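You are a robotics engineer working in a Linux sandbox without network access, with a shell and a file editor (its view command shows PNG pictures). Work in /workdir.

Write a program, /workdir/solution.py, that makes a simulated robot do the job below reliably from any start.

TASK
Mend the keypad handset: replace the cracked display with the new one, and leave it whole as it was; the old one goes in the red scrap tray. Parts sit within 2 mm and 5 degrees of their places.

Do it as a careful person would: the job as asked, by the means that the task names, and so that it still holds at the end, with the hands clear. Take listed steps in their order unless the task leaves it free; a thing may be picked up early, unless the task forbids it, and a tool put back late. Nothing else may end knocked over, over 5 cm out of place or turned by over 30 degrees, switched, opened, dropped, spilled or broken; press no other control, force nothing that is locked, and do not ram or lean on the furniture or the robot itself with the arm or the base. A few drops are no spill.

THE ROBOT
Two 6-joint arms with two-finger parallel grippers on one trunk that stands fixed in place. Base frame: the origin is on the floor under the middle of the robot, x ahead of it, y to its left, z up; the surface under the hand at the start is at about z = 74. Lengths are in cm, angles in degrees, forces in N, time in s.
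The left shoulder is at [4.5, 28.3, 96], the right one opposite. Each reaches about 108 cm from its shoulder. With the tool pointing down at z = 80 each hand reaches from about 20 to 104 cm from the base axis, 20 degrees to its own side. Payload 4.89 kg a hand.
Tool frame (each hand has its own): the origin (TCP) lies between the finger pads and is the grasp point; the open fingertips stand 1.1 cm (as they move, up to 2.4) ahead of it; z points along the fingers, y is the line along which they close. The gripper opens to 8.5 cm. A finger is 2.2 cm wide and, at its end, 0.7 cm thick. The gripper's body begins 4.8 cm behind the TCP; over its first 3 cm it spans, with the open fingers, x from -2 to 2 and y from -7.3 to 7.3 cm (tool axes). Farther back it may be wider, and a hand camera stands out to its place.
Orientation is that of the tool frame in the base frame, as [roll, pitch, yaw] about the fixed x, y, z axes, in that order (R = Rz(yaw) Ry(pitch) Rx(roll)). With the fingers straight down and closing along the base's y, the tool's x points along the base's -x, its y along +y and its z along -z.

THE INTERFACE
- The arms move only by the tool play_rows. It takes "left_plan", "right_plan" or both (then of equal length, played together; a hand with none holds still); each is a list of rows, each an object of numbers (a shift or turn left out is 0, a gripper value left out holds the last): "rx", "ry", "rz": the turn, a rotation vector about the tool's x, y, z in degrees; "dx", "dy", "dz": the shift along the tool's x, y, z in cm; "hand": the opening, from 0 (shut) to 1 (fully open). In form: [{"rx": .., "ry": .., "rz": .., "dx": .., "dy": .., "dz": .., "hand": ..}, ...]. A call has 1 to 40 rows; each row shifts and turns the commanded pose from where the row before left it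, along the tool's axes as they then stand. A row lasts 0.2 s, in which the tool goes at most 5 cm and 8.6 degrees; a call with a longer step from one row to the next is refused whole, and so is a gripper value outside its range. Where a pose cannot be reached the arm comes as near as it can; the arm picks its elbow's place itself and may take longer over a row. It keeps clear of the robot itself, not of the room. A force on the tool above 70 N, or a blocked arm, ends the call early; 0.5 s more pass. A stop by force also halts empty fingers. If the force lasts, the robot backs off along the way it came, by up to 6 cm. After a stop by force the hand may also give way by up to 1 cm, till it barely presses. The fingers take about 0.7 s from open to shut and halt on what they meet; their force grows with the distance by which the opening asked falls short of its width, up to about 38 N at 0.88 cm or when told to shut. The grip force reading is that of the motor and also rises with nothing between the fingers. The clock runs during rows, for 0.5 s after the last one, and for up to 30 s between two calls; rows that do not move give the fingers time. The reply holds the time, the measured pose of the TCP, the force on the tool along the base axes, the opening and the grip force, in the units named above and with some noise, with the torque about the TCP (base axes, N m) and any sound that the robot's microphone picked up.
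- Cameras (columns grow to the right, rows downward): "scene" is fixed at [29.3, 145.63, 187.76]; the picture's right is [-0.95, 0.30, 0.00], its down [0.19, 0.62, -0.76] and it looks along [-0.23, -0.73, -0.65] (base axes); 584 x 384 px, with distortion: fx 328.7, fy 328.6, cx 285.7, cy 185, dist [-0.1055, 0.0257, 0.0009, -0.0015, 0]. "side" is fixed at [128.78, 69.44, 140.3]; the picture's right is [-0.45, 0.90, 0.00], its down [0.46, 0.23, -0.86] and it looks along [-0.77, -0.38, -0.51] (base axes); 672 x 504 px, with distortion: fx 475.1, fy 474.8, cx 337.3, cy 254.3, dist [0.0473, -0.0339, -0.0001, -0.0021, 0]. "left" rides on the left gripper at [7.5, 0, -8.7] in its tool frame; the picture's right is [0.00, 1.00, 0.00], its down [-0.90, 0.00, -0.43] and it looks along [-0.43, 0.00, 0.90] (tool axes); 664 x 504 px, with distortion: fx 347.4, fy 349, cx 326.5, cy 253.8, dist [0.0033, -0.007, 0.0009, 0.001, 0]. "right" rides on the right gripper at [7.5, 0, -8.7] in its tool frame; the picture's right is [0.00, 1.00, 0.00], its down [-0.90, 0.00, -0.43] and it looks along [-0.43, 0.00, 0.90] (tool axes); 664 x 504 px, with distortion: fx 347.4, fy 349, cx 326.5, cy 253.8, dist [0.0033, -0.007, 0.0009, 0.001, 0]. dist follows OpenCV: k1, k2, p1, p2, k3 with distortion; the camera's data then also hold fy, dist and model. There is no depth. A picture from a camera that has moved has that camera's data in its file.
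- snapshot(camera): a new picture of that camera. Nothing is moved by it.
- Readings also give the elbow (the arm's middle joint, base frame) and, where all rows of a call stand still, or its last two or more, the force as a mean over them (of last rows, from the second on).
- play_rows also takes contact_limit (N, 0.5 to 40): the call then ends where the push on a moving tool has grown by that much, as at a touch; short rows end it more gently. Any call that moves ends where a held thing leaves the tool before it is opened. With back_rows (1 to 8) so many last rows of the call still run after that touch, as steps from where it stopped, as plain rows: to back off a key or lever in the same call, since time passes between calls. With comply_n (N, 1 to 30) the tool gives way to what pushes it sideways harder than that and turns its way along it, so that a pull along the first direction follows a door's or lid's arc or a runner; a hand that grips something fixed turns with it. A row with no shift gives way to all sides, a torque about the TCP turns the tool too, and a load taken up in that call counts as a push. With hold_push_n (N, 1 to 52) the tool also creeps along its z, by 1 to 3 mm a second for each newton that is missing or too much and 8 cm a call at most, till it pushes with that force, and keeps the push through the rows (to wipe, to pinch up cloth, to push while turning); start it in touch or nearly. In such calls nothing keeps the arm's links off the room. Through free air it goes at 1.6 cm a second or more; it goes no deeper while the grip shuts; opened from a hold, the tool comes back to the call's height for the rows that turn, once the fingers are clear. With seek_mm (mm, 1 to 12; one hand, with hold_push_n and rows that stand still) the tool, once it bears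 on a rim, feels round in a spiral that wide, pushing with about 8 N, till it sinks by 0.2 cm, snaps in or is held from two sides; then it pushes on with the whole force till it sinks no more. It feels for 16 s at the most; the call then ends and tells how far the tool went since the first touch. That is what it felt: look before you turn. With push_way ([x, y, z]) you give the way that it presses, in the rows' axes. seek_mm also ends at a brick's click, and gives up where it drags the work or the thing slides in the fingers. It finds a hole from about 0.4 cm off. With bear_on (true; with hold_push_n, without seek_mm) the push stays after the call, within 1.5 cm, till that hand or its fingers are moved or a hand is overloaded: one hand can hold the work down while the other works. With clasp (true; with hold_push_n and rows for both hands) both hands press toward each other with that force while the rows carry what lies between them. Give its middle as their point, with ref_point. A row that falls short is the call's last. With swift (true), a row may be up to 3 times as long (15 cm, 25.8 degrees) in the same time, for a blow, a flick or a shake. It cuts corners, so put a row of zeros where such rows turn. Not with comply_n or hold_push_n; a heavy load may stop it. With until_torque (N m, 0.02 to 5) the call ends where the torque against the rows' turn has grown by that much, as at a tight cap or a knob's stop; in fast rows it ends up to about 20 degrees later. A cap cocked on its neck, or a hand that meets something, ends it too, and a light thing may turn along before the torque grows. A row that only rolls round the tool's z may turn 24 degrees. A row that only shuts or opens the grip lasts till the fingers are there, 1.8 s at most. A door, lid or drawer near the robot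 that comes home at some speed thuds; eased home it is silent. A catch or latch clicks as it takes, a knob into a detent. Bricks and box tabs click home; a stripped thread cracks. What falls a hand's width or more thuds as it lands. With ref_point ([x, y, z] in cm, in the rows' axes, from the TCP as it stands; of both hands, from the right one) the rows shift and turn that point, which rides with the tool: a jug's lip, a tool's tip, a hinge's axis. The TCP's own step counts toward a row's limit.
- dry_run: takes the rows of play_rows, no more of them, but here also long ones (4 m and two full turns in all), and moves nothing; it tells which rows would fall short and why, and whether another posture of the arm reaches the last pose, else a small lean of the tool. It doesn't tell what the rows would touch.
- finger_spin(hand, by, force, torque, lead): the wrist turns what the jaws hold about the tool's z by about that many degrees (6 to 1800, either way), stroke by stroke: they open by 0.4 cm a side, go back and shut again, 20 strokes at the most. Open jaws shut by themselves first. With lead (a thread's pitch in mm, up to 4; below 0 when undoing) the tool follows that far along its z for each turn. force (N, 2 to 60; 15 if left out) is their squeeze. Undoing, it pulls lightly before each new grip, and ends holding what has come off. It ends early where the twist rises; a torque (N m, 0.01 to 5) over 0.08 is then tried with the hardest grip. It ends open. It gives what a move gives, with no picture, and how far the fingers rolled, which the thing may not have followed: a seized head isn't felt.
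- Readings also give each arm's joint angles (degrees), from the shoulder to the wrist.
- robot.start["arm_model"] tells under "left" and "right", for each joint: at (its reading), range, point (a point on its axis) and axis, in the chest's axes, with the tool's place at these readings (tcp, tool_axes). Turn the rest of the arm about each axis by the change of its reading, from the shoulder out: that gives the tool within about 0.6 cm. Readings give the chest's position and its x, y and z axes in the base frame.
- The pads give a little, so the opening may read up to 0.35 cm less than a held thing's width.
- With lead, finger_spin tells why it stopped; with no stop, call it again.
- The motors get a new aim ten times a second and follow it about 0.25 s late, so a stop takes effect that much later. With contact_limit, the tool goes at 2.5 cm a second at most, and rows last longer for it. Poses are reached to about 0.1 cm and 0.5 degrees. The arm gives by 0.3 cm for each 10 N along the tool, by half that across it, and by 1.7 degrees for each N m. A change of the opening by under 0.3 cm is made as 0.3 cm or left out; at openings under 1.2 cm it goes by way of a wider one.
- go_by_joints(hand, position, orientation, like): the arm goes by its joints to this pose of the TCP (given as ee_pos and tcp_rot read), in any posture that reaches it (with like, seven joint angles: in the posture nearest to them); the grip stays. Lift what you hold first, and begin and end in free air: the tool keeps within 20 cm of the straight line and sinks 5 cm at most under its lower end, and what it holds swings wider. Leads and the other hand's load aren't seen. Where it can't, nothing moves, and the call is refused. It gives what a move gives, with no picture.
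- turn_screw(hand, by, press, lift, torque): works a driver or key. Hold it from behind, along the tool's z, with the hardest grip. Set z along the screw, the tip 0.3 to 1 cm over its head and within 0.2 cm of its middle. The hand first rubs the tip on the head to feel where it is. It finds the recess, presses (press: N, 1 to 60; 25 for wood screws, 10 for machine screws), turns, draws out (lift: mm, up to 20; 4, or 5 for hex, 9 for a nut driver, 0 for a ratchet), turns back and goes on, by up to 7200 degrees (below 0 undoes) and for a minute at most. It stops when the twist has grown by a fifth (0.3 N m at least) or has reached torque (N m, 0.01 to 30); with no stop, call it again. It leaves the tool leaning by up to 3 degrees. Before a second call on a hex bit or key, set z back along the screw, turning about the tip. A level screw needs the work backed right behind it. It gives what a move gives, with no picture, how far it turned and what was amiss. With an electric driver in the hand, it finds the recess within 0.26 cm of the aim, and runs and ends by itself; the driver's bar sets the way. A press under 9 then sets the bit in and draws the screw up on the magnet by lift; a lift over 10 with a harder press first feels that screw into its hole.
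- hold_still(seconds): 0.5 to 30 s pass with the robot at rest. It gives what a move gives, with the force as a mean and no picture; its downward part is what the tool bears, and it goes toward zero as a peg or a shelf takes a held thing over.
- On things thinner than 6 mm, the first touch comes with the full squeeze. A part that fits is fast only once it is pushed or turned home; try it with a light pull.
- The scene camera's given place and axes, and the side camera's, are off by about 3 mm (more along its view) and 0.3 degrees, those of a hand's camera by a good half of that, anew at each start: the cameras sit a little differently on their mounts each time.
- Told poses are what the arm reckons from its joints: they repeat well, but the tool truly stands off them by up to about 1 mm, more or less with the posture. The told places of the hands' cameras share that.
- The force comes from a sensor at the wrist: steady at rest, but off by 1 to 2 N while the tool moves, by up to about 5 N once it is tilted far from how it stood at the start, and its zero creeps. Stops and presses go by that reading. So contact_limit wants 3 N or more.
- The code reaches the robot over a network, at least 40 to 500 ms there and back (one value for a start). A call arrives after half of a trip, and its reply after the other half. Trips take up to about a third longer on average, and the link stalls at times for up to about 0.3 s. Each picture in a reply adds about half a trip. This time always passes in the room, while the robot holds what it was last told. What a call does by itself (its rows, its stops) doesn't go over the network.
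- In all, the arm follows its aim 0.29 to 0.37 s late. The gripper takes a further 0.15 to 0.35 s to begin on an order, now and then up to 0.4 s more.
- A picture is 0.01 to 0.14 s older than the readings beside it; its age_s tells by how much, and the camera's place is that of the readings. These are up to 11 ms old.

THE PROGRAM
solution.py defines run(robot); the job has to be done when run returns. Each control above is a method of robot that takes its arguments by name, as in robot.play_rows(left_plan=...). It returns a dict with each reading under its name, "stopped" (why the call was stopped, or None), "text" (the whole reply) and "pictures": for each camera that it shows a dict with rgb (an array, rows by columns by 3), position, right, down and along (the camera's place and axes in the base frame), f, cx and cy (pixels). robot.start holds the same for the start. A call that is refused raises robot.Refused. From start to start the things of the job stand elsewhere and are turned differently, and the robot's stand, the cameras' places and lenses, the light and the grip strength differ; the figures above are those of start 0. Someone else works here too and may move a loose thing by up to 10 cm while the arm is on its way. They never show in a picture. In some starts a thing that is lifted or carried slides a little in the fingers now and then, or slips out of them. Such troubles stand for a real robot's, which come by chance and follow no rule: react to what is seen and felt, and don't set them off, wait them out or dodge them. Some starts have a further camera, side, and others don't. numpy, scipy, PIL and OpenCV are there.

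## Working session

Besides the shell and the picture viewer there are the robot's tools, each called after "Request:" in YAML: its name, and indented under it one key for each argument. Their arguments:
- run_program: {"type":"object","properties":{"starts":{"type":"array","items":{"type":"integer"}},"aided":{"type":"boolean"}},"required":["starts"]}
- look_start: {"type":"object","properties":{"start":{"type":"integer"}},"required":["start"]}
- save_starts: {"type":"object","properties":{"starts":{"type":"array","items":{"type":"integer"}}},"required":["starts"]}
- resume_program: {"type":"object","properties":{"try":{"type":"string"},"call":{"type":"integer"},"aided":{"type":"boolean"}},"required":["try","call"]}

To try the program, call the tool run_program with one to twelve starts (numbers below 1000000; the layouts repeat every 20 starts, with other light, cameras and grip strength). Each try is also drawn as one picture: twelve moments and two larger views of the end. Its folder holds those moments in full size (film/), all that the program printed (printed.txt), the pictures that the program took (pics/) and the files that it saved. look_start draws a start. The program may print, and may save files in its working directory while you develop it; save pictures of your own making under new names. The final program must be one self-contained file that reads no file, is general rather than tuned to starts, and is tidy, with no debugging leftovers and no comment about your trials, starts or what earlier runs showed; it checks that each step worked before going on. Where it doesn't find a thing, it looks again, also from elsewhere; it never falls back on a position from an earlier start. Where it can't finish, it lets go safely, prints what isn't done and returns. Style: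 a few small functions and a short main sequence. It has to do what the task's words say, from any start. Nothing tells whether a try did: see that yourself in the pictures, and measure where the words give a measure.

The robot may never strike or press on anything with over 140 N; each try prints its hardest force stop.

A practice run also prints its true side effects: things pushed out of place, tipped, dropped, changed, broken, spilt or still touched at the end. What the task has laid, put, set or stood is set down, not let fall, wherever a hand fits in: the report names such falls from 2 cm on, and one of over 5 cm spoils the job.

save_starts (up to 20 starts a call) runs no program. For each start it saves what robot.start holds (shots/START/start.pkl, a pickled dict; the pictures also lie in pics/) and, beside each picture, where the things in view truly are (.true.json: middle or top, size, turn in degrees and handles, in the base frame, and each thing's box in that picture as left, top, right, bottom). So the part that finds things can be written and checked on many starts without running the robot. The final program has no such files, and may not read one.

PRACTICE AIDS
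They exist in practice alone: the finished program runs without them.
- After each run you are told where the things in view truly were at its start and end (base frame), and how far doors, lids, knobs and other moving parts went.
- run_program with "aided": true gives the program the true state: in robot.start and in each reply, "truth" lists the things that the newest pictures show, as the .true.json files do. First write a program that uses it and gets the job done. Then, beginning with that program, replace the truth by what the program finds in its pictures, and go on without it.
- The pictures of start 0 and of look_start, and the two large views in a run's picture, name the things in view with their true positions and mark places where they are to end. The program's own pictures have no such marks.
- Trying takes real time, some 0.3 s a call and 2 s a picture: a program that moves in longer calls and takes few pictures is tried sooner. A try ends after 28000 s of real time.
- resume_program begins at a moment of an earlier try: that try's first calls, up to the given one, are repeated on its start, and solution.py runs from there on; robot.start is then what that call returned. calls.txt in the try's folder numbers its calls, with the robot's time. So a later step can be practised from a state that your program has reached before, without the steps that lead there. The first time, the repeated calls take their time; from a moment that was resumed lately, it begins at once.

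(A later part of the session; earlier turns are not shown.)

```bash
cd /workdir && ls && wc -l src/* && cat src/a_geom.py src/b_models.py
```

```text
__pycache__
out
pics
runs
shots
solution.py
src
start0
tools
   84 src/a_geom.py
  151 src/b_models.py
  187 src/c_vision.py
  127 src/d_arm.py
  126 src/e_bench.py
  416 src/f_job.py
 1091 total
"""Replaces the cracked display of the keypad handset.

The left hand does the work, guided by its own camera. Poses are 4x4 matrices in
centimetres. A part's frame has its origin in the middle of its underside, x from
the keypad towards the display and z up. The hand's frame has its origin at the
TCP, x away from the camera and z towards the wrist.
"""
import re
from contextlib import suppress
from dataclasses import dataclass, field
from functools import cache, cached_property
from itertools import chain, product

import cv2
import numpy as np
from numpy.linalg import inv, norm
from scipy.ndimage import map_coordinates, maximum_filter1d
from scipy.spatial.transform import Rotation


# ------------------------------------------------------------------ poses

def pose(x=0.0, y=0.0, z=0.0, roll=0.0, pitch=0.0, yaw=0.0):
    T = np.eye(4)
    T[:3, :3] = Rotation.from_euler("xyz", [roll, pitch, yaw], degrees=True).as_matrix()
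    T[:3, 3] = x, y, z
    return T


def numbers(T):
    """The arguments of pose() that give T."""
    return np.r_[T[:3, 3], Rotation.from_matrix(T[:3, :3]).as_euler("xyz", degrees=True)]


def nudge(steps):
    """Poses from shifts and rotation vectors in degrees."""
    T = np.tile(np.eye(4), steps.shape[:-1] + (1, 1))
    T[..., :3, :3] = Rotation.from_rotvec(steps[..., 3:], degrees=True).as_matrix()
    T[..., :3, 3] = steps[..., :3]
    return T


def offset(A, B):
    """The shift and rotation vector that lead from A to B, in the axes of A."""
    D = inv(A) @ B
    return np.r_[D[:3, 3], Rotation.from_matrix(D[:3, :3]).as_rotvec(degrees=True)]


def near(A, B, cm, degrees):
    d = offset(A, B)
    return norm(d[:3]) <= cm and norm(d[3:]) <= degrees


def placed(T, points):
    return points @ np.swapaxes(T[..., :3, :3], -1, -2) + T[..., None, :3, 3]


def raised(T, cm):
    return pose(z=cm) @ T


def heading(way):
    return np.degrees(np.arctan2(way[1], way[0]))


def yaw_of(T):
    return heading(T[:2, 0])


def tilt_of(T):
    return np.degrees(np.arccos(np.clip(T[2, 2], -1, 1)))


def level(T, z):
    return pose(*T[:2, 3], z, yaw=yaw_of(T))


def grid(xs, ys, zs):
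    return np.stack(np.meshgrid(xs, ys, zs, indexing="ij"), -1).reshape(-1, 3).astype(float)


def spaced(low, high, step):
    return np.linspace(low, high, int(np.ceil(abs(high - low) / step)) + 1)


# ------------------------------------------------------------------ shapes

LIGHT, DARK, WARM = (0.33, 0.33, 0.33), (-0.33, -0.33, -0.33), (1, 0, 0)
ORANGE, RED, GREEN, NOT_BLUE = (0.7, 0, -0.7), (1, -0.5, -0.5), (-0.5, 1, -0.5), (0, 0, -1)


def edge(a, b, colour, wall=0.0, step=0.3):
    """Samples of an edge that has `colour` on its left and a wall of this height under it."""
    a, b = np.array(a, float), np.array(b, float)
    along = (b - a) / norm(b - a)
    return [[*(a + s * along), *along, *colour, wall] for s in spaced(0, norm(b - a), step)]


def outline(x0, x1, y0, y1, z, colour, wall=0.0, corner=0.15, step=0.3):
    """The sides of a rectangle: lower y, upper x, upper y, lower x."""
    c = corner
    ends = [((x0 + c, y0, z), (x1 - c, y0, z)), ((x1, y0 + c, z), (x1, y1 - c, z)),
            ((x1 - c, y1, z), (x0 + c, y1, z)), ((x0, y1 - c, z), (x0, y0 + c, z))]
    return [edge(a, b, colour, height, step) for (a, b), height in zip(ends, np.broadcast_to(wall, 4))]


def window(*args, **options):
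    """The same for an opening, where the colour lies outside."""
    return [np.array(side) * [1, 1, 1, -1, -1, -1, 1, 1, 1, 1] for side in outline(*args, **options)]


def patch(x0, x1, y0, y1, z, step=0.8):
    return grid(spaced(x0, x1, step), spaced(y0, y1, step), [z])


def ring(x, y, z):
    return np.vstack(outline(-x, x, -y, y, z, LIGHT, corner=0.5, step=1.1))[:, :3]


@dataclass(eq=False)
class Shape:
    blocks: list                                 # x0, x1, y0, y1, z0, z1 of each solid block
    edges: list = field(default_factory=list)    # sides, as made by edge()
    areas: list = field(default_factory=list)    # tone, weight (below 0: not that tone), points
    marks: list = field(default_factory=list)    # middles of small light marks
    twins: tuple = (0,)                          # turns after which it looks much the same
    coarseness: int = 1                          # widens the band in which an edge counts as found
    heights: tuple = (0.7, 2.5, 4.3, 6.1)        # over the mat, where its first area is looked for
    may_lean: bool = True
    spread: tuple = (1, 1, 1, 10, 10, 10)        # how far a fit may stray from its start, in cm and degrees
    grips: list = field(default_factory=list)    # pose at the fingertips, width, leeway lengthwise and upwards

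    @cached_property
    def skin(self):
        """Points on the top and bottom of all blocks."""
        return np.vstack([patch(*block[:4], z, 0.09) for block in self.blocks for z in block[4:]])


def grey_back(x, y, z):
    """A part that lies face down."""
    return Shape([(-x, x, -y, y, 0, z)], edges=outline(-x, x, -y, y, z, WARM, step=0.2),
                 areas=[("white", 1, patch(0.4 - x, x - 0.4, 0.4 - y, y - 0.4, z)),
                        ("white", -1, ring(x + 0.7, y + 0.7, z))],
                 twins=(0, 90), coarseness=2, heights=(0.7,), may_lean=False,
                 grips=[(pose(z=0.15), 2 * y, 1.6, 0.15), (pose(z=0.15, yaw=90), 2 * x, 1.2, 0.15)])


def fingertip(opening):
    """How far the fingertips stand below the TCP."""
    return 1.0 + 0.96 * (np.sqrt(5.715 ** 2 - (opening / 2 - 0.49) ** 2) - 4.3)


def hand_blocks(opening):
    """Corners of the pads, ribs, outer links, inner links and palm."""
    w, z = opening / 2, -fingertip(opening)
    finger = [np.r_[grid([-0.7, 0.7], [w, w + 0.7], [z]), grid([-1.1, 1.1], [w, w + 0.7], [z + 0.3, z + 3.8])],
              grid([-0.75, 0.75], [w + 0.7, w + 1.3], [z + 0.9, z + 4.3]),
              np.r_[grid([-1.35, 1.35], [w + 0.5, w + 2.9], [z + 4.6]), grid([-1.35, 1.35], [w + 0.5, w + 3.3], [6])],
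              np.r_[grid([-2, 2], [w - 0.1, w + 0.9], [z + 4.8]), grid([-2, 2], [0.45 * w + 0.25, 4], [6])]]
    return finger + [block * [1, -1, 1] for block in finger] + [grid([-2, 2], [-4, 4], [5.5, 6])]


@cache
def hand_points(opening):
    """Points on the undersides of the hand and its camera."""
    layers = [block[block[:, 2] == z] for block in hand_blocks(opening) for z in set(block[:, 2])]
    sheets = [patch(*np.ptp(c[:, :1], axis=0) * [-0.5, 0.5], c[:, 1].min(), c[:, 1].max(), c[0, 2],
                    0.25 if c[0, 2] < 0 else 1.0) for c in layers]
    return np.vstack(sheets + [patch(-10, -2, -3, 3, 7.0, 2.0)])


@cache
def closing_points(width, opening):
    """The same while the fingers come down with this opening and close to this width."""
    return np.r_[hand_points(width), hand_points(opening), hand_points(opening) + [0, 0, 1.0]]


TIP = -fingertip(8.5)
PADS = Shape([], edges=[
    edge((1.1, 4.25, TIP + 0.8), (1.1, 4.25, TIP + 3.5), NOT_BLUE, step=0.1),
    edge((1.1, -4.25, TIP + 3.5), (1.1, -4.25, TIP + 0.8), NOT_BLUE, step=0.1),
    edge((-0.5, 4.25, TIP), (0.5, 4.25, TIP), NOT_BLUE, step=0.05),
    edge((0.5, -4.25, TIP), (-0.5, -4.25, TIP), NOT_BLUE, step=0.05),
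    edge((-0.87, 4.85, TIP + 0.08), (-0.87, 4.4, TIP + 0.08), NOT_BLUE, step=0.05),
    edge((-0.87, -4.4, TIP + 0.08), (-0.87, -4.85, TIP + 0.08), NOT_BLUE, step=0.05)])
COVER = Shape(
    [(-6.6, 6.6, -2.8, 2.8, 0, 1.25)],
    edges=outline(-6.57, 6.57, -2.79, 2.79, 1.25, ORANGE, wall=1.25, corner=1.0, step=0.4)
    + window(1.04, 5.2, -1.68, 1.68, 1.25, ORANGE, step=0.4)
    + window(-5.38, -0.38, -1.95, 1.95, 1.25, ORANGE)[3:],
    areas=[("orange", 1, patch(0, 0.7, -2, 2, 1.25)), ("orange", 3, ring(6.1, 2.35, 1.25)),
           ("orange", -1, np.r_[patch(-4.9, -1.2, -1.2, 1.2, 1.25, 1.3), patch(1.5, 4.6, -1, 1, 1.25, 1.3)]),
           ("orange", -1, ring(7.3, 3.5, 1.0))],
    grips=[(pose(z=0.35), 5.6, 5.0, 0.55)] + [(pose(-2.6, y, 0.4), 0.85, 0.8, 0.4) for y in (-2.37, 2.37)],
    twins=(0, 180))
FRAME = Shape(
    [(-6.05, 6.1, -2.45, 2.45, 0, 0.8)],
    edges=outline(-6.0, 6.085, -2.46, 2.46, 0.73, LIGHT, wall=0.73, corner=0.4, step=0.4)
    + [window(1.23, 5.05, -1.64, 1.64, 0.74, LIGHT)[side] for side in (0, 2, 3)],
    areas=[("white", 1, patch(-4.3, -1.3, -0.65, 0.65, 0.73, 1.4)), ("white", 3, ring(5.7, 2.05, 0.73)),
           ("white", -1, patch(1.7, 4.5, -1.1, 1.1, 0.73, 1.1)), ("white", -1, ring(6.7, 3.1, 0.6))],
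    grips=[(pose(z=0.25), 4.9, 5.0, 0.25)] + [(pose(3.1, y, 0.2), 0.81, 0.4, 0.25) for y in (-2.05, 2.05)])
KEYS = Shape(
    [(-2.7, 2.7, -2.1, 2.1, 0, 0.2), (-2.45, 2.45, -1.88, 1.88, 0.2, 0.7)],
    edges=outline(1.6, 2.45, -1.87, -0.7, 0.71, RED, wall=(0.5, 0.5, 0.1, 0.1), step=0.15)
    + outline(1.6, 2.45, 0.7, 1.87, 0.71, GREEN, wall=(0.1, 0.5, 0.5, 0.1), step=0.15),
    marks=[(x, y, 0.71) for x, y in [
        (-1.93, -1.27), (-1.93, 0.02), (-1.81, 1.31), (-0.93, -1.28), (-0.93, 0.01), (-0.87, 1.3),
        (0.06, -1.27), (0.07, 0.02), (0.06, 1.28), (1.06, -1.29), (1.05, 0.01), (1.03, 1.3)]],
    areas=[(tone, 1, patch(1.7, 2.3, y - 0.4, y + 0.4, 0.71, 0.4))
           for tone, y in (("green", 1.27), ("white", 0), ("red", -1.27))]
    + [("dark", 1.5, grid([-2.4, -1.45, -0.45, 0.55], [-1.75, -0.63, 0.63, 1.75], [0.71]))],
    grips=[(pose(z=0.3), 3.76, 1.8, 0.15), (pose(z=0.3, yaw=90), 4.9, 1.2, 0.15)])
DISPLAY = Shape(
    [(-2.4, 2.4, -1.9, 1.9, 0, 0.5)],
    edges=outline(-1.68, 2.205, -1.713, 1.713, 0.54, DARK, step=0.2)
    + outline(-2.34, -1.83, -1.415, 1.415, 0.54, ORANGE, corner=0.12, step=0.15),
    areas=[("orange", 2, patch(-2.2, -1.97, -1.25, 1.25, 0.54, 0.4)), ("dark", 1.5, patch(-1.4, 1.9, -1.4, 1.4, 0.54, 1.1)),
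           ("white", 1, ring(2.31, 1.81, 0.54)), ("orange", -1, ring(2.9, 2.0, 0.54))],
    grips=[(pose(z=0.12), 3.8, 1.8, 0.18), (pose(z=0.12, yaw=90), 4.8, 1.2, 0.18)])
KEYS_BACK, DISPLAY_BACK = grey_back(2.7, 2.1, 0.7), grey_back(2.4, 1.9, 0.5)
TRAY = Shape(
    [(-5, 5, -5.5, 5.5, 0, 0.4), (-5, -4.5, -5.5, 5.5, 0, 2.2), (4.5, 5, -5.5, 5.5, 0, 2.2),
     (-5, 5, -5.5, -5, 0, 2.2), (-5, 5, 5, 5.5, 0, 2.2)],
    edges=outline(-5, 5, -5.5, 5.5, 2.2, RED, wall=1.3, corner=1.4, step=0.5),
    areas=[("red", 0.5, patch(-3.8, -3.8, -3, 3, 0.4)), ("red", 2, ring(4.4, 4.9, 2.0)), ("red", -2, ring(5.6, 6.1, 2.0))],
    twins=(0, 90), coarseness=2, heights=(0.4,), may_lean=False, spread=(1, 1, 0.01, 0.01, 0.01, 10))
REST = Shape([(-2.2, 2.2, -1.5, 1.5, -1.4, 0)])
HOLDER = Shape(
    [(-6.6, 6.6, -2.7, 2.7, -1, 0), (-7.9, 7.9, -1.7, 1.7, -2.6, -0.3), (-9.7, -7.9, -1, 1, -2.6, -0.5),
     (-8.4, 8.4, -3.5, 3.5, -3.4, -2.6), (-1.1, 1.1, -5.6, 5.6, -3.4, -2.8)]
    + [(x - 0.15, x + 0.15, y - 0.15, y + 0.15, 0, 0.5) for x, y in ((-5.5, -1.45), (-5.5, 1.45), (-0.3, 0))]
    + [(x, x + 0.8, y, y + 0.8, 0, 0.3) for x in (0.35, 4.85) for y in (-2.15, 1.35)])
HOLDER_HEIGHT = 3.4
```

```bash
cd /workdir && cat src/c_vision.py src/d_arm.py
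```

```text
# ------------------------------------------------------------------ seeing

MAT_COLOUR = np.array([58.0, 117.0, 150.0])
LEANS = [pose(pitch=angle) @ pose(yaw=turn) for angle, count in ((0, 1), (35, 4), (68, 8))
         for turn in range(0, 360, 360 // count)]


def ramp(value, zero, one):
    return np.clip((value - zero) / (one - zero), 0, 1)


class View:
    """A picture of the hand camera, balanced on the colour of the work mat."""

    def __init__(self, picture, camera, hand, opening):
        self.lens, self.camera, self.hand = picture, camera, hand
        rgb = picture["rgb"].astype(np.float32)
        some = rgb[::4, ::4].reshape(-1, 3)
        mat = some[(some[:, 2] > 1.5 * some[:, 0]) & (some[:, 1] > 1.2 * some[:, 0]) & (some[:, 2] > 50)]
        self.rgb = rgb * (MAT_COLOUR / np.median(mat, 0)).astype(np.float32) if len(mat) > 200 else rgb
        self.open = np.ones(rgb.shape[:2], np.uint8)
        for block in hand_blocks(opening) if opening else []:
            hull = cv2.convexHull(self.pixels(placed(hand, block)).round().astype(np.int32))
            cv2.fillConvexPoly(self.open, hull, 0)
        self.open = cv2.erode(self.open, np.ones((5, 5), np.uint8), borderValue=0)

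    @cached_property
    def tones(self):
        """How much each pixel is of each tone, from 0 to 1; what the hand hides counts little."""
        r, g, b = np.moveaxis(cv2.GaussianBlur(self.rgb, (0, 0), 0.7) + 3, -1, 0)
        most, least = np.maximum(np.maximum(r, g), b), np.minimum(np.minimum(r, g), b)
        tones = {"orange": ramp(g / r, 0.38, 0.46) * ramp(g / r, 0.8, 0.72) * ramp(b / g, 0.9, 0.75) * ramp(r, 45, 70),
                 "red": ramp(g / r, 0.65, 0.5) * ramp(b / g, 0.6, 0.75) * ramp(r, 30, 45),
                 "green": ramp(g / np.maximum(r, b), 1.1, 1.35) * ramp(g, 55, 80),
                 "blue": ramp(b / r, 1.6, 2.0) * ramp(b / g, 1.05, 1.15) * ramp(b, 60, 80),
                 "white": ramp(least, 70, 110) * ramp(least / most, 0.65, 0.8),
                 "dark": ramp(most, 125, 85) * ramp(least / most, 0.35, 0.5)}
        return {name: np.where(self.open, tone, 0.3) for name, tone in tones.items()}

    def pixels(self, points):
        p = (points - self.camera[:3, 3]) @ self.camera[:3, :3]
        depth = np.maximum(p[..., 2], 0.5)
        x, y = np.clip(p[..., 0] / depth, -2, 2), np.clip(p[..., 1] / depth, -2, 2)
        k1, k2, p1, p2, k3 = self.lens.get("dist", np.zeros(5))
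        r2 = x * x + y * y
        gain = 1 + r2 * (k1 + r2 * (k2 + r2 * k3))
        u = x * gain + 2 * p1 * x * y + p2 * (r2 + 2 * x * x)
        v = y * gain + 2 * p2 * x * y + p1 * (r2 + 2 * y * y)
        return np.stack([self.lens["f"] * u + self.lens["cx"],
                         self.lens.get("fy", self.lens["f"]) * v + self.lens["cy"]], -1)

    def colours(self, uv):
        return np.stack([map_coordinates(self.rgb[..., c], [uv[..., 1], uv[..., 0]], order=1, mode="nearest")
                         for c in range(3)], -1)

    def index(self, uv):
        rows, columns = self.open.shape
        return np.clip(uv[..., 1] + 0.5, 0, rows - 1).astype(int), np.clip(uv[..., 0] + 0.5, 0, columns - 1).astype(int)

    def shows(self, uv):
        return self.open[self.index(uv)] > 0


def match_edges(view, shape, T, reach):
    """For each visible edge sample: its point, the way out, where the edge is seen, and how clearly."""
    edges = np.vstack(shape.edges)
    points, along, colour = edges[:, :3], edges[:, 3:6], edges[:, 6:9]
    eye = np.linalg.solve(T, view.camera[:, 3])[:3]
    facing = np.sum(np.cross(along, [0, 0, 1]) * (eye - points), 1) > 0
    points[:, 2] -= edges[:, 9] * facing
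    uv = view.pixels(placed(T, points))
    way = view.pixels(placed(T, points + 0.01 * along)) - uv
    out = np.c_[-way[:, 1], way[:, 0]] / (norm(way, axis=1, keepdims=True) + 1e-9)
    s = np.arange(-reach - 1, reach + 1.1, 0.5)
    profile = np.einsum("nsc,nc->ns", view.colours(uv[:, None] + s[:, None] * out[:, None]), colour)
    fall = (profile[:, :-4] + profile[:, 1:-3] - profile[:, 3:-1] - profile[:, 4:]) / 2
    s = s[2:-2]
    best = np.clip(np.argmax(fall * (1 - 0.4 * (s / reach) ** 2), 1), 1, len(s) - 2)
    a, b, c = (fall[np.arange(len(fall)), best + k] for k in (-1, 0, 1))
    at = s[best] + 0.5 * np.clip(0.5 * (a - c) / np.minimum(a - 2 * b + c, -1e-6), -2, 2)
    keep = view.shows(uv)
    return points[keep], out[keep], (uv + at[:, None] * out)[keep], ramp(b, 6, 20)[keep]


def match_marks(view, shape, T):
    """The same for small light marks, each of which gives two rows."""
    marks, around = np.reshape(shape.marks, (-1, 3)), grid(spaced(-0.4, 0.4, 0.05), spaced(-0.45, 0.45, 0.05), [0])
    light = view.colours(view.pixels(placed(T, marks[:, None] + around))).mean(-1)
    weight = np.maximum(light - np.median(light, 1, keepdims=True) - 8, 1e-6)
    uv = view.pixels(placed(T, marks + weight @ around / weight.sum(1, keepdims=True)))
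    keep = view.shows(uv)
    rows = marks[keep], uv[keep], 4 * ramp(weight.mean(1), 2, 6)[keep]
    points, uv, strength = (np.repeat(r, 2, 0) for r in rows)
    return points, np.tile(np.eye(2), (keep.sum(), 1)), uv, strength


def fit(view, shape, start, spread, reach=6):
    """Draws the pose onto the edges in the picture. Returns it with the share of edges that agree."""
    T, step, spread, fine = start, 1e-3, np.array(spread), 2 * shape.coarseness
    for span in [reach, reach, (reach + fine) / 2, (reach + fine) / 2, fine, fine, fine]:
        found = zip(match_edges(view, shape, T, span), match_marks(view, shape, T))
        points, out, seen, strength = (np.concatenate(pair) for pair in found)
        for scale in (span / 2, span / 4, span / 6):
            uv = view.pixels(placed(T @ nudge(np.r_[np.zeros((1, 6)), step * np.eye(6)]), points))
            miss = np.sum((seen - uv[0]) * out, 1)
            J = np.sum((uv[1:] - uv[0]) * out, 2).T / step
            weight = strength / (1 + (miss / scale) ** 2) ** 2
            T = T @ nudge(np.linalg.solve((J.T * weight) @ J + np.diag(spread ** -2.0),
                                          (J.T * weight) @ miss + offset(T, start) / spread ** 2))
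    close = np.abs(miss) < shape.coarseness * max(0.8, 0.05 * view.lens["f"] / norm(view.camera[:3, 3] - T[:3, 3]))
    return T, np.sum(np.minimum(strength, 1) * close) / max(len(points), 0.6 * len(np.vstack(shape.edges)))


def likeness(view, shape, poses):
    """How well the colours in the picture suit the shape at each pose, from 0 to 1."""
    total = 0
    for tone, weight, points in shape.areas:
        share = view.tones[tone][view.index(view.pixels(placed(poses, points)))].mean(-1)
        total = total + weight * share - min(weight, 0)
    return total / sum(abs(area[1]) for area in shape.areas)


def rated_fit(view, shape, start, spread):
    """A fit with its quality, from 0 to 1. Colours count less than edges, since glare can spoil them."""
    T, agreed = fit(view, shape, start, spread)
    return T, agreed * likeness(view, shape, T) ** (1 / 3)


def best_of(fits):
    return max(fits, key=lambda found: found[1])


def climb(view, shape, T, spread):
    """Moves a rough pose to where the colours suit best, by the cross-entropy method."""
    random = np.random.default_rng(0)
    mean, cover = np.zeros(6), np.diag(np.square(spread))
    for _ in range(12):
        steps = random.multivariate_normal(mean, cover, 200)
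        best = steps[np.argsort(likeness(view, shape, T @ nudge(steps)))[-30:]]
        mean, cover = best.mean(0), 0.3 * cover + 0.7 * (best - mean).T @ (best - mean) / len(best)
    return T @ nudge(mean)


def rough_poses(view, shape, places, lean, count=4):
    """The likeliest poses with this lean that have the shape's first area at one of the places."""
    tone, _, points = shape.areas[0]
    places = places[view.tones[tone][view.index(view.pixels(places))] > 0.5]
    places = places[::len(places) // 2500 + 1]
    poses, scores = [], []
    for yaw in range(0, 360, 12):
        turned = np.tile(pose(yaw=yaw) @ lean @ pose(*-points.mean(0)), (len(places), 1, 1))
        turned[:, :3, 3] += places
        poses.append(turned)
        scores.append(likeness(view, shape, turned))
    poses, scores = np.concatenate(poses), np.concatenate(scores)
    while count and np.any(scores > 0.6):
        best = poses[np.argmax(scores)]
        scores[(norm(poses[:, :2, 3] - best[:2, 3], axis=1) < 2.5) & (poses[:, :3, 0] @ best[:3, 0] > 0.7)] = 0
        count -= 1
        yield best


def settle(view, shape, rough, spread):
    """The best fit near a rough pose, with its quality."""
    rough = climb(view, shape, rough, np.array(spread) * [0.4, 0.4, 0.8, 1, 1, 0.6])
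    return best_of(rated_fit(view, shape, rough @ pose(yaw=turn), spread) for turn in shape.twins)


def fits_near(view, shape, guess):
    yield rated_fit(view, shape, guess, shape.spread)
    yield settle(view, shape, guess, shape.spread)


def fits_among(view, shape, places):
    """Fits anywhere among the places, the flat ones first."""
    for lean in LEANS if shape.may_lean else LEANS[:1]:
        for rough in rough_poses(view, shape, places, lean):
            yield settle(view, shape, rough, shape.spread)


def cracks(view, T):
    """The share of a display's glass that thin light lines cover."""
    light = view.colours(view.pixels(placed(T, patch(-1.4, 1.9, -1.4, 1.4, 0.54, 0.05)))).mean(-1)
    light = light.reshape(len(spaced(-1.4, 1.9, 0.05)), -1).astype(np.float32)
    return np.mean(cv2.morphologyEx(light, cv2.MORPH_TOPHAT, np.ones((9, 9))) > 14)


# ------------------------------------------------------------------ the arm

TOOL_AXES = np.diag([-1.0, 1, -1, 1])
FULL_OPENING = 8.5
TOUCH = 4


class Mishap(Exception):
    """A step went wrong in a way that another try may mend."""


class Unfinished(Exception):
    """The job can't be finished."""


def camera_pose(picture):
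    T = pose(*picture["position"])
    T[:3, :3] = Rotation.from_matrix(np.c_[picture["right"], picture["down"], picture["along"]]).as_matrix()
    return T


class Arm:
    def __init__(self, robot, side):
        self.robot, self.side = robot, side
        self.shoulder = np.array([4.5, 28.3 if side == "left" else -28.3])
        self.snapped = False
        self.read(robot.start)
        self.aim = self.pose
        self.told_mount = self.mount = inv(self.pose) @ camera_pose(robot.start["pictures"][side])

    def read(self, reply):
        self.pose = pose(*reply[f"{self.side}_ee_pos"], *reply[f"{self.side}_tcp_rot"]) @ TOOL_AXES
        self.opening = reply[f"{self.side}_opening"]
        self.push = reply[f"{self.side}_wrist_force"][2]
        for sound in re.findall(r"\b(snap|pop)\b", reply["text"]):
            self.snapped = sound == "snap"

    def play(self, rows, **options):
        """Plays rows. Returns whether a touch ended them; any other stop is a mishap."""
        try:
            reply = self.robot.play_rows(**{f"{self.side}_plan": rows}, **options)
        except self.robot.Refused as refusal:
            self.aim = self.pose
            raise Mishap(refusal) from refusal
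        self.read(reply)
        stopped = reply["stopped"]
        if stopped:
            self.aim = self.pose
            if "contact_limit" not in options or "changed by" not in stopped:
                raise Mishap(stopped)
        return bool(stopped)

    def follow(self, poses, **options):
        """Goes through the poses, one row each. Returns whether it touched something."""
        for first in range(0, len(poses), 40):
            leg = [self.aim] + poses[first:first + 40]
            steps = [offset(a @ TOOL_AXES, b @ TOOL_AXES).tolist() for a, b in zip(leg, leg[1:])]
            self.aim = leg[-1]
            if self.play([dict(zip(("dx", "dy", "dz", "rx", "ry", "rz"), step)) for step in steps], **options):
                return True
        if not near(self.pose, self.aim, 2.0, 5):
            self.aim = self.pose
            raise Mishap("the arm fell short of its aim")
        return False

    def bearing(self, T):
        """The direction from the shoulder to a pose."""
        return heading(T[:2, 3] - self.shoulder)

    def twist(self, T):
        """How far the wrist is turned from its middle at a hand pose."""
        return (yaw_of(T) - self.bearing(T) + 180) % 360 - 180

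    def reaches(self, T):
        return abs(self.twist(T)) < 150

    def eased(self, T):
        """An upright hand pose, turned back as far as the wrist needs it."""
        return T @ pose(yaw=np.clip(self.twist(T), -145, 145) - self.twist(T))

    def line(self, start, goal, step):
        """Poses from start to goal that don't turn the wrist through its stop."""
        a, b = (np.r_[numbers(T)[:5], self.bearing(T) + self.twist(T)] for T in (start, goal))
        count = int(max(norm(b[:3] - a[:3]) / step, np.abs(b[3:] - a[3:]).sum() / 8)) + 1
        return [pose(*n) for n in np.linspace(a, b, count + 1)[1:]]

    def go(self, *goals, step=3.5, **options):
        legs = zip((self.aim,) + goals, goals)
        return self.follow([T for a, b in legs for T in self.line(a, b, step)], **options)

    def feel(self, goal, step=0.3):
        return self.go(goal, step=step, contact_limit=TOUCH)

    def steer(self, seen, wanted, step=0.3):
        """Moves gently, so that what rides with the hand comes from where it is seen to where it is wanted."""
        return self.feel(wanted @ inv(seen) @ self.aim, step)

    def press(self, force):
        """Pushes down, a little harder each time, up to this force or until something snaps in."""
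        for _ in range(14):
            if self.snapped or self.push > force:
                return
            self.go(raised(self.aim, -0.15))

    def travel(self, goal, height):
        """Goes up, across at this height or more, and down."""
        height = max(height, self.aim[2, 3], goal[2, 3])
        self.go(raised(self.aim, height - self.aim[2, 3]), raised(goal, height - goal[2, 3]), goal)

    def open_to(self, cm):
        self.play([{"hand": float(np.clip(cm / FULL_OPENING, 0, 1))}])

    def look(self):
        picture = self.robot.snapshot(camera=self.side)["pictures"][self.side]
        hand = camera_pose(picture) @ inv(self.told_mount)
        return View(picture, hand @ self.mount, hand, self.opening)

    def calibrate(self, views):
        """Finds where the camera truly sits on the hand, from pictures that show the dark, open pads."""
        view = View(views[0].lens, views[0].camera, views[0].hand, None)
        view.rgb = np.max([each.rgb for each in views], 0)
        starts = [view.hand @ pose(*shift) for shift in product((0, -0.35, 0.35), repeat=3)]
        hand, agreed = best_of(fit(view, PADS, T, (0.5, 0.5, 0.5, 1e-3, 1e-3, 1e-3), 9) for T in starts)
        if agreed < 0.6:
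            raise Unfinished("the camera doesn't show the fingers clearly")
        self.mount = inv(hand) @ view.camera
```

```bash
cd /workdir && cat src/e_bench.py
```

```text
# ------------------------------------------------------------------ the bench

TABLE_HEIGHT = 74


@dataclass(eq=False)
class Thing:
    name: str
    front: Shape
    back: Shape = None          # for parts that are small enough to tumble
    along: float = 0.0          # where it sits in the phone, lengthwise
    above: float = 0.0          # and upwards
    below: "Thing" = None       # the part that has to be in place under it
    cracked: bool = None
    pose: np.ndarray = None     # where it was last seen
    face_down: bool = False
    seat: np.ndarray = None     # its place in the phone
    spot: np.ndarray = None     # where it waits on the mat

    @property
    def shape(self):
        return self.back if self.face_down else self.front


class Relief:
    """A height map of shapes at their poses, grown sideways by a margin."""
    CELL, HALF = 0.1, 450

    def __init__(self, centre, floor, shapes, margin):
        self.centre = centre
        self.heights = np.full((2 * self.HALF, 2 * self.HALF), floor, np.float32)
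        for shape, T in shapes:
            points = placed(T, shape.skin)
            np.maximum.at(self.heights, self.cells(points), points[:, 2].astype(np.float32))
        size = 2 * round(margin / self.CELL) + 1
        self.heights = cv2.dilate(self.heights, cv2.getStructuringElement(cv2.MORPH_ELLIPSE, (size, size)))

    def cells(self, points):
        cells = np.clip((points[..., :2] - self.centre) / self.CELL + self.HALF, 0, 2 * self.HALF - 1).astype(int)
        return cells[..., 0], cells[..., 1]

    def gap(self, points):
        """How far the points could sink before one of them touches."""
        return np.min(points[..., 2] - self.heights[self.cells(points)], -1)


def footprint(shape, ends, sides):
    x, y = np.abs(shape.skin[:, :2]).max(0)
    return patch(-x - ends, x + ends, -y - sides, y + sides, 0, 0.6)


class Bench:
    """What is known of the things on the work mat."""

    def __init__(self):
        self.old = Thing("cracked display", DISPLAY, DISPLAY_BACK, along=3.0, cracked=True)
        self.new = Thing("new display", DISPLAY, DISPLAY_BACK, along=3.0, cracked=False)
        self.frame = Thing("inner frame", FRAME, along=-0.05, below=self.new)
        self.keys = Thing("key mat", KEYS, KEYS_BACK, along=-2.87, above=0.7, below=self.frame)
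        self.cover = Thing("front cover", COVER, below=self.keys)
        self.parts = [self.cover, self.keys, self.frame, self.old, self.new]
        self.tray, self.holder = Thing("scrap tray", TRAY), Thing("holder", HOLDER)
        self.things = self.parts + [self.tray, self.holder]
        self.phone, self.floor, self.overviews = None, TABLE_HEIGHT, []

    def set_phone(self, T):
        """Takes the pose of the closed phone, and with it the seats of its parts."""
        self.phone = self.holder.pose = level(T, T[2, 3])
        self.floor = T[2, 3] - HOLDER_HEIGHT
        for part in self.parts:
            part.seat = self.phone @ pose(part.along, 0, part.above)
            if part is not self.new:
                part.pose = part.seat

    def relief(self, without, margin, spots=False):
        others = [thing for thing in self.things if thing is not without]
        shapes = [(thing.shape, thing.pose) for thing in others if thing.pose is not None]
        shapes += [(thing.shape, thing.spot) for thing in others if spots and thing.spot is not None]
        return Relief(self.phone[:2, 3], self.floor, shapes, margin)

    def places(self, heights):
        """Points at these heights over the mat, where a loose thing may lie."""
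        return placed(raised(self.phone, -HOLDER_HEIGHT), grid(spaced(-30, 14, 0.35), spaced(-32, 32, 0.35), heights))

    def is_in_plain_view(self, thing, T, camera):
        """Whether no other thing is known to stand at this pose, or between it and the camera."""
        return self.relief(thing, 0.1).gap(np.linspace([*T[:2, 3], self.floor + 0.7], camera[:3, 3], 60)) > 0

    def is_seated(self, part, high=0.2):
        d = offset(part.seat, part.pose)
        return norm(d[:2]) < 0.15 and -0.25 < d[2] < high and norm(d[3:5]) < 1.5 and abs(d[5]) < 2.5

    def lies_clear(self, part):
        """Whether the part lies flat on the mat with room around it."""
        flat = tilt_of(part.pose) < 3 and part.pose[2, 3] < self.floor + 0.3
        around = placed(level(part.pose, self.floor), footprint(part.shape, 0.3, 1.2))
        return flat and self.relief(part, 0.1).gap(around) > -0.1

    def lies_ready(self, part):
        return self.lies_clear(part) and not part.face_down

    def is_in_tray(self, part):
        corners = placed(inv(self.tray.pose) @ part.pose, part.shape.skin)
        return np.all(np.abs(corners[:, :2]) < [5.0, 5.5]) and corners[:, 2].max() < 2.0

    def plan_spots(self):
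        """Gives each part a place on the mat, on the side of the phone away from the tray."""
        side = -np.sign(offset(self.phone, self.tray.pose)[1])
        for part, along, across in ((self.cover, -11, 17), (self.frame, 3, 11), (self.keys, -11, 8)):
            part.spot = self.free_spot(part, self.phone @ pose(along, side * across))

    def free_spot(self, part, wish, turn=0):
        """The free piece of mat nearest to a pose."""
        spots = self.phone @ nudge(np.array([[x, y, -HOLDER_HEIGHT, 0, 0, turn]
                                             for x, y in product(range(-24, 7), range(-24, 25))], float))
        distance = norm(spots[:, :2, 3] - wish[:2, 3], axis=1)
        relief = self.relief(part, 0.3, spots=True)
        under = placed(spots, footprint(part.shape, 0.8, 0.8))
        blue = np.max([view.tones["blue"][view.index(view.pixels(under))] for view in self.overviews], 0)
        for room in (2.5, 1.6):
            around = placed(spots, footprint(part.shape, 0.8, room))
            free = (relief.gap(around) > -0.1) & (np.mean(blue > 0.5, 1) > 0.995)
            if free.any():
                return spots[np.argmin(np.where(free, distance, np.inf))]
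        raise Unfinished(f"there is no free place for the {part.name}")
```

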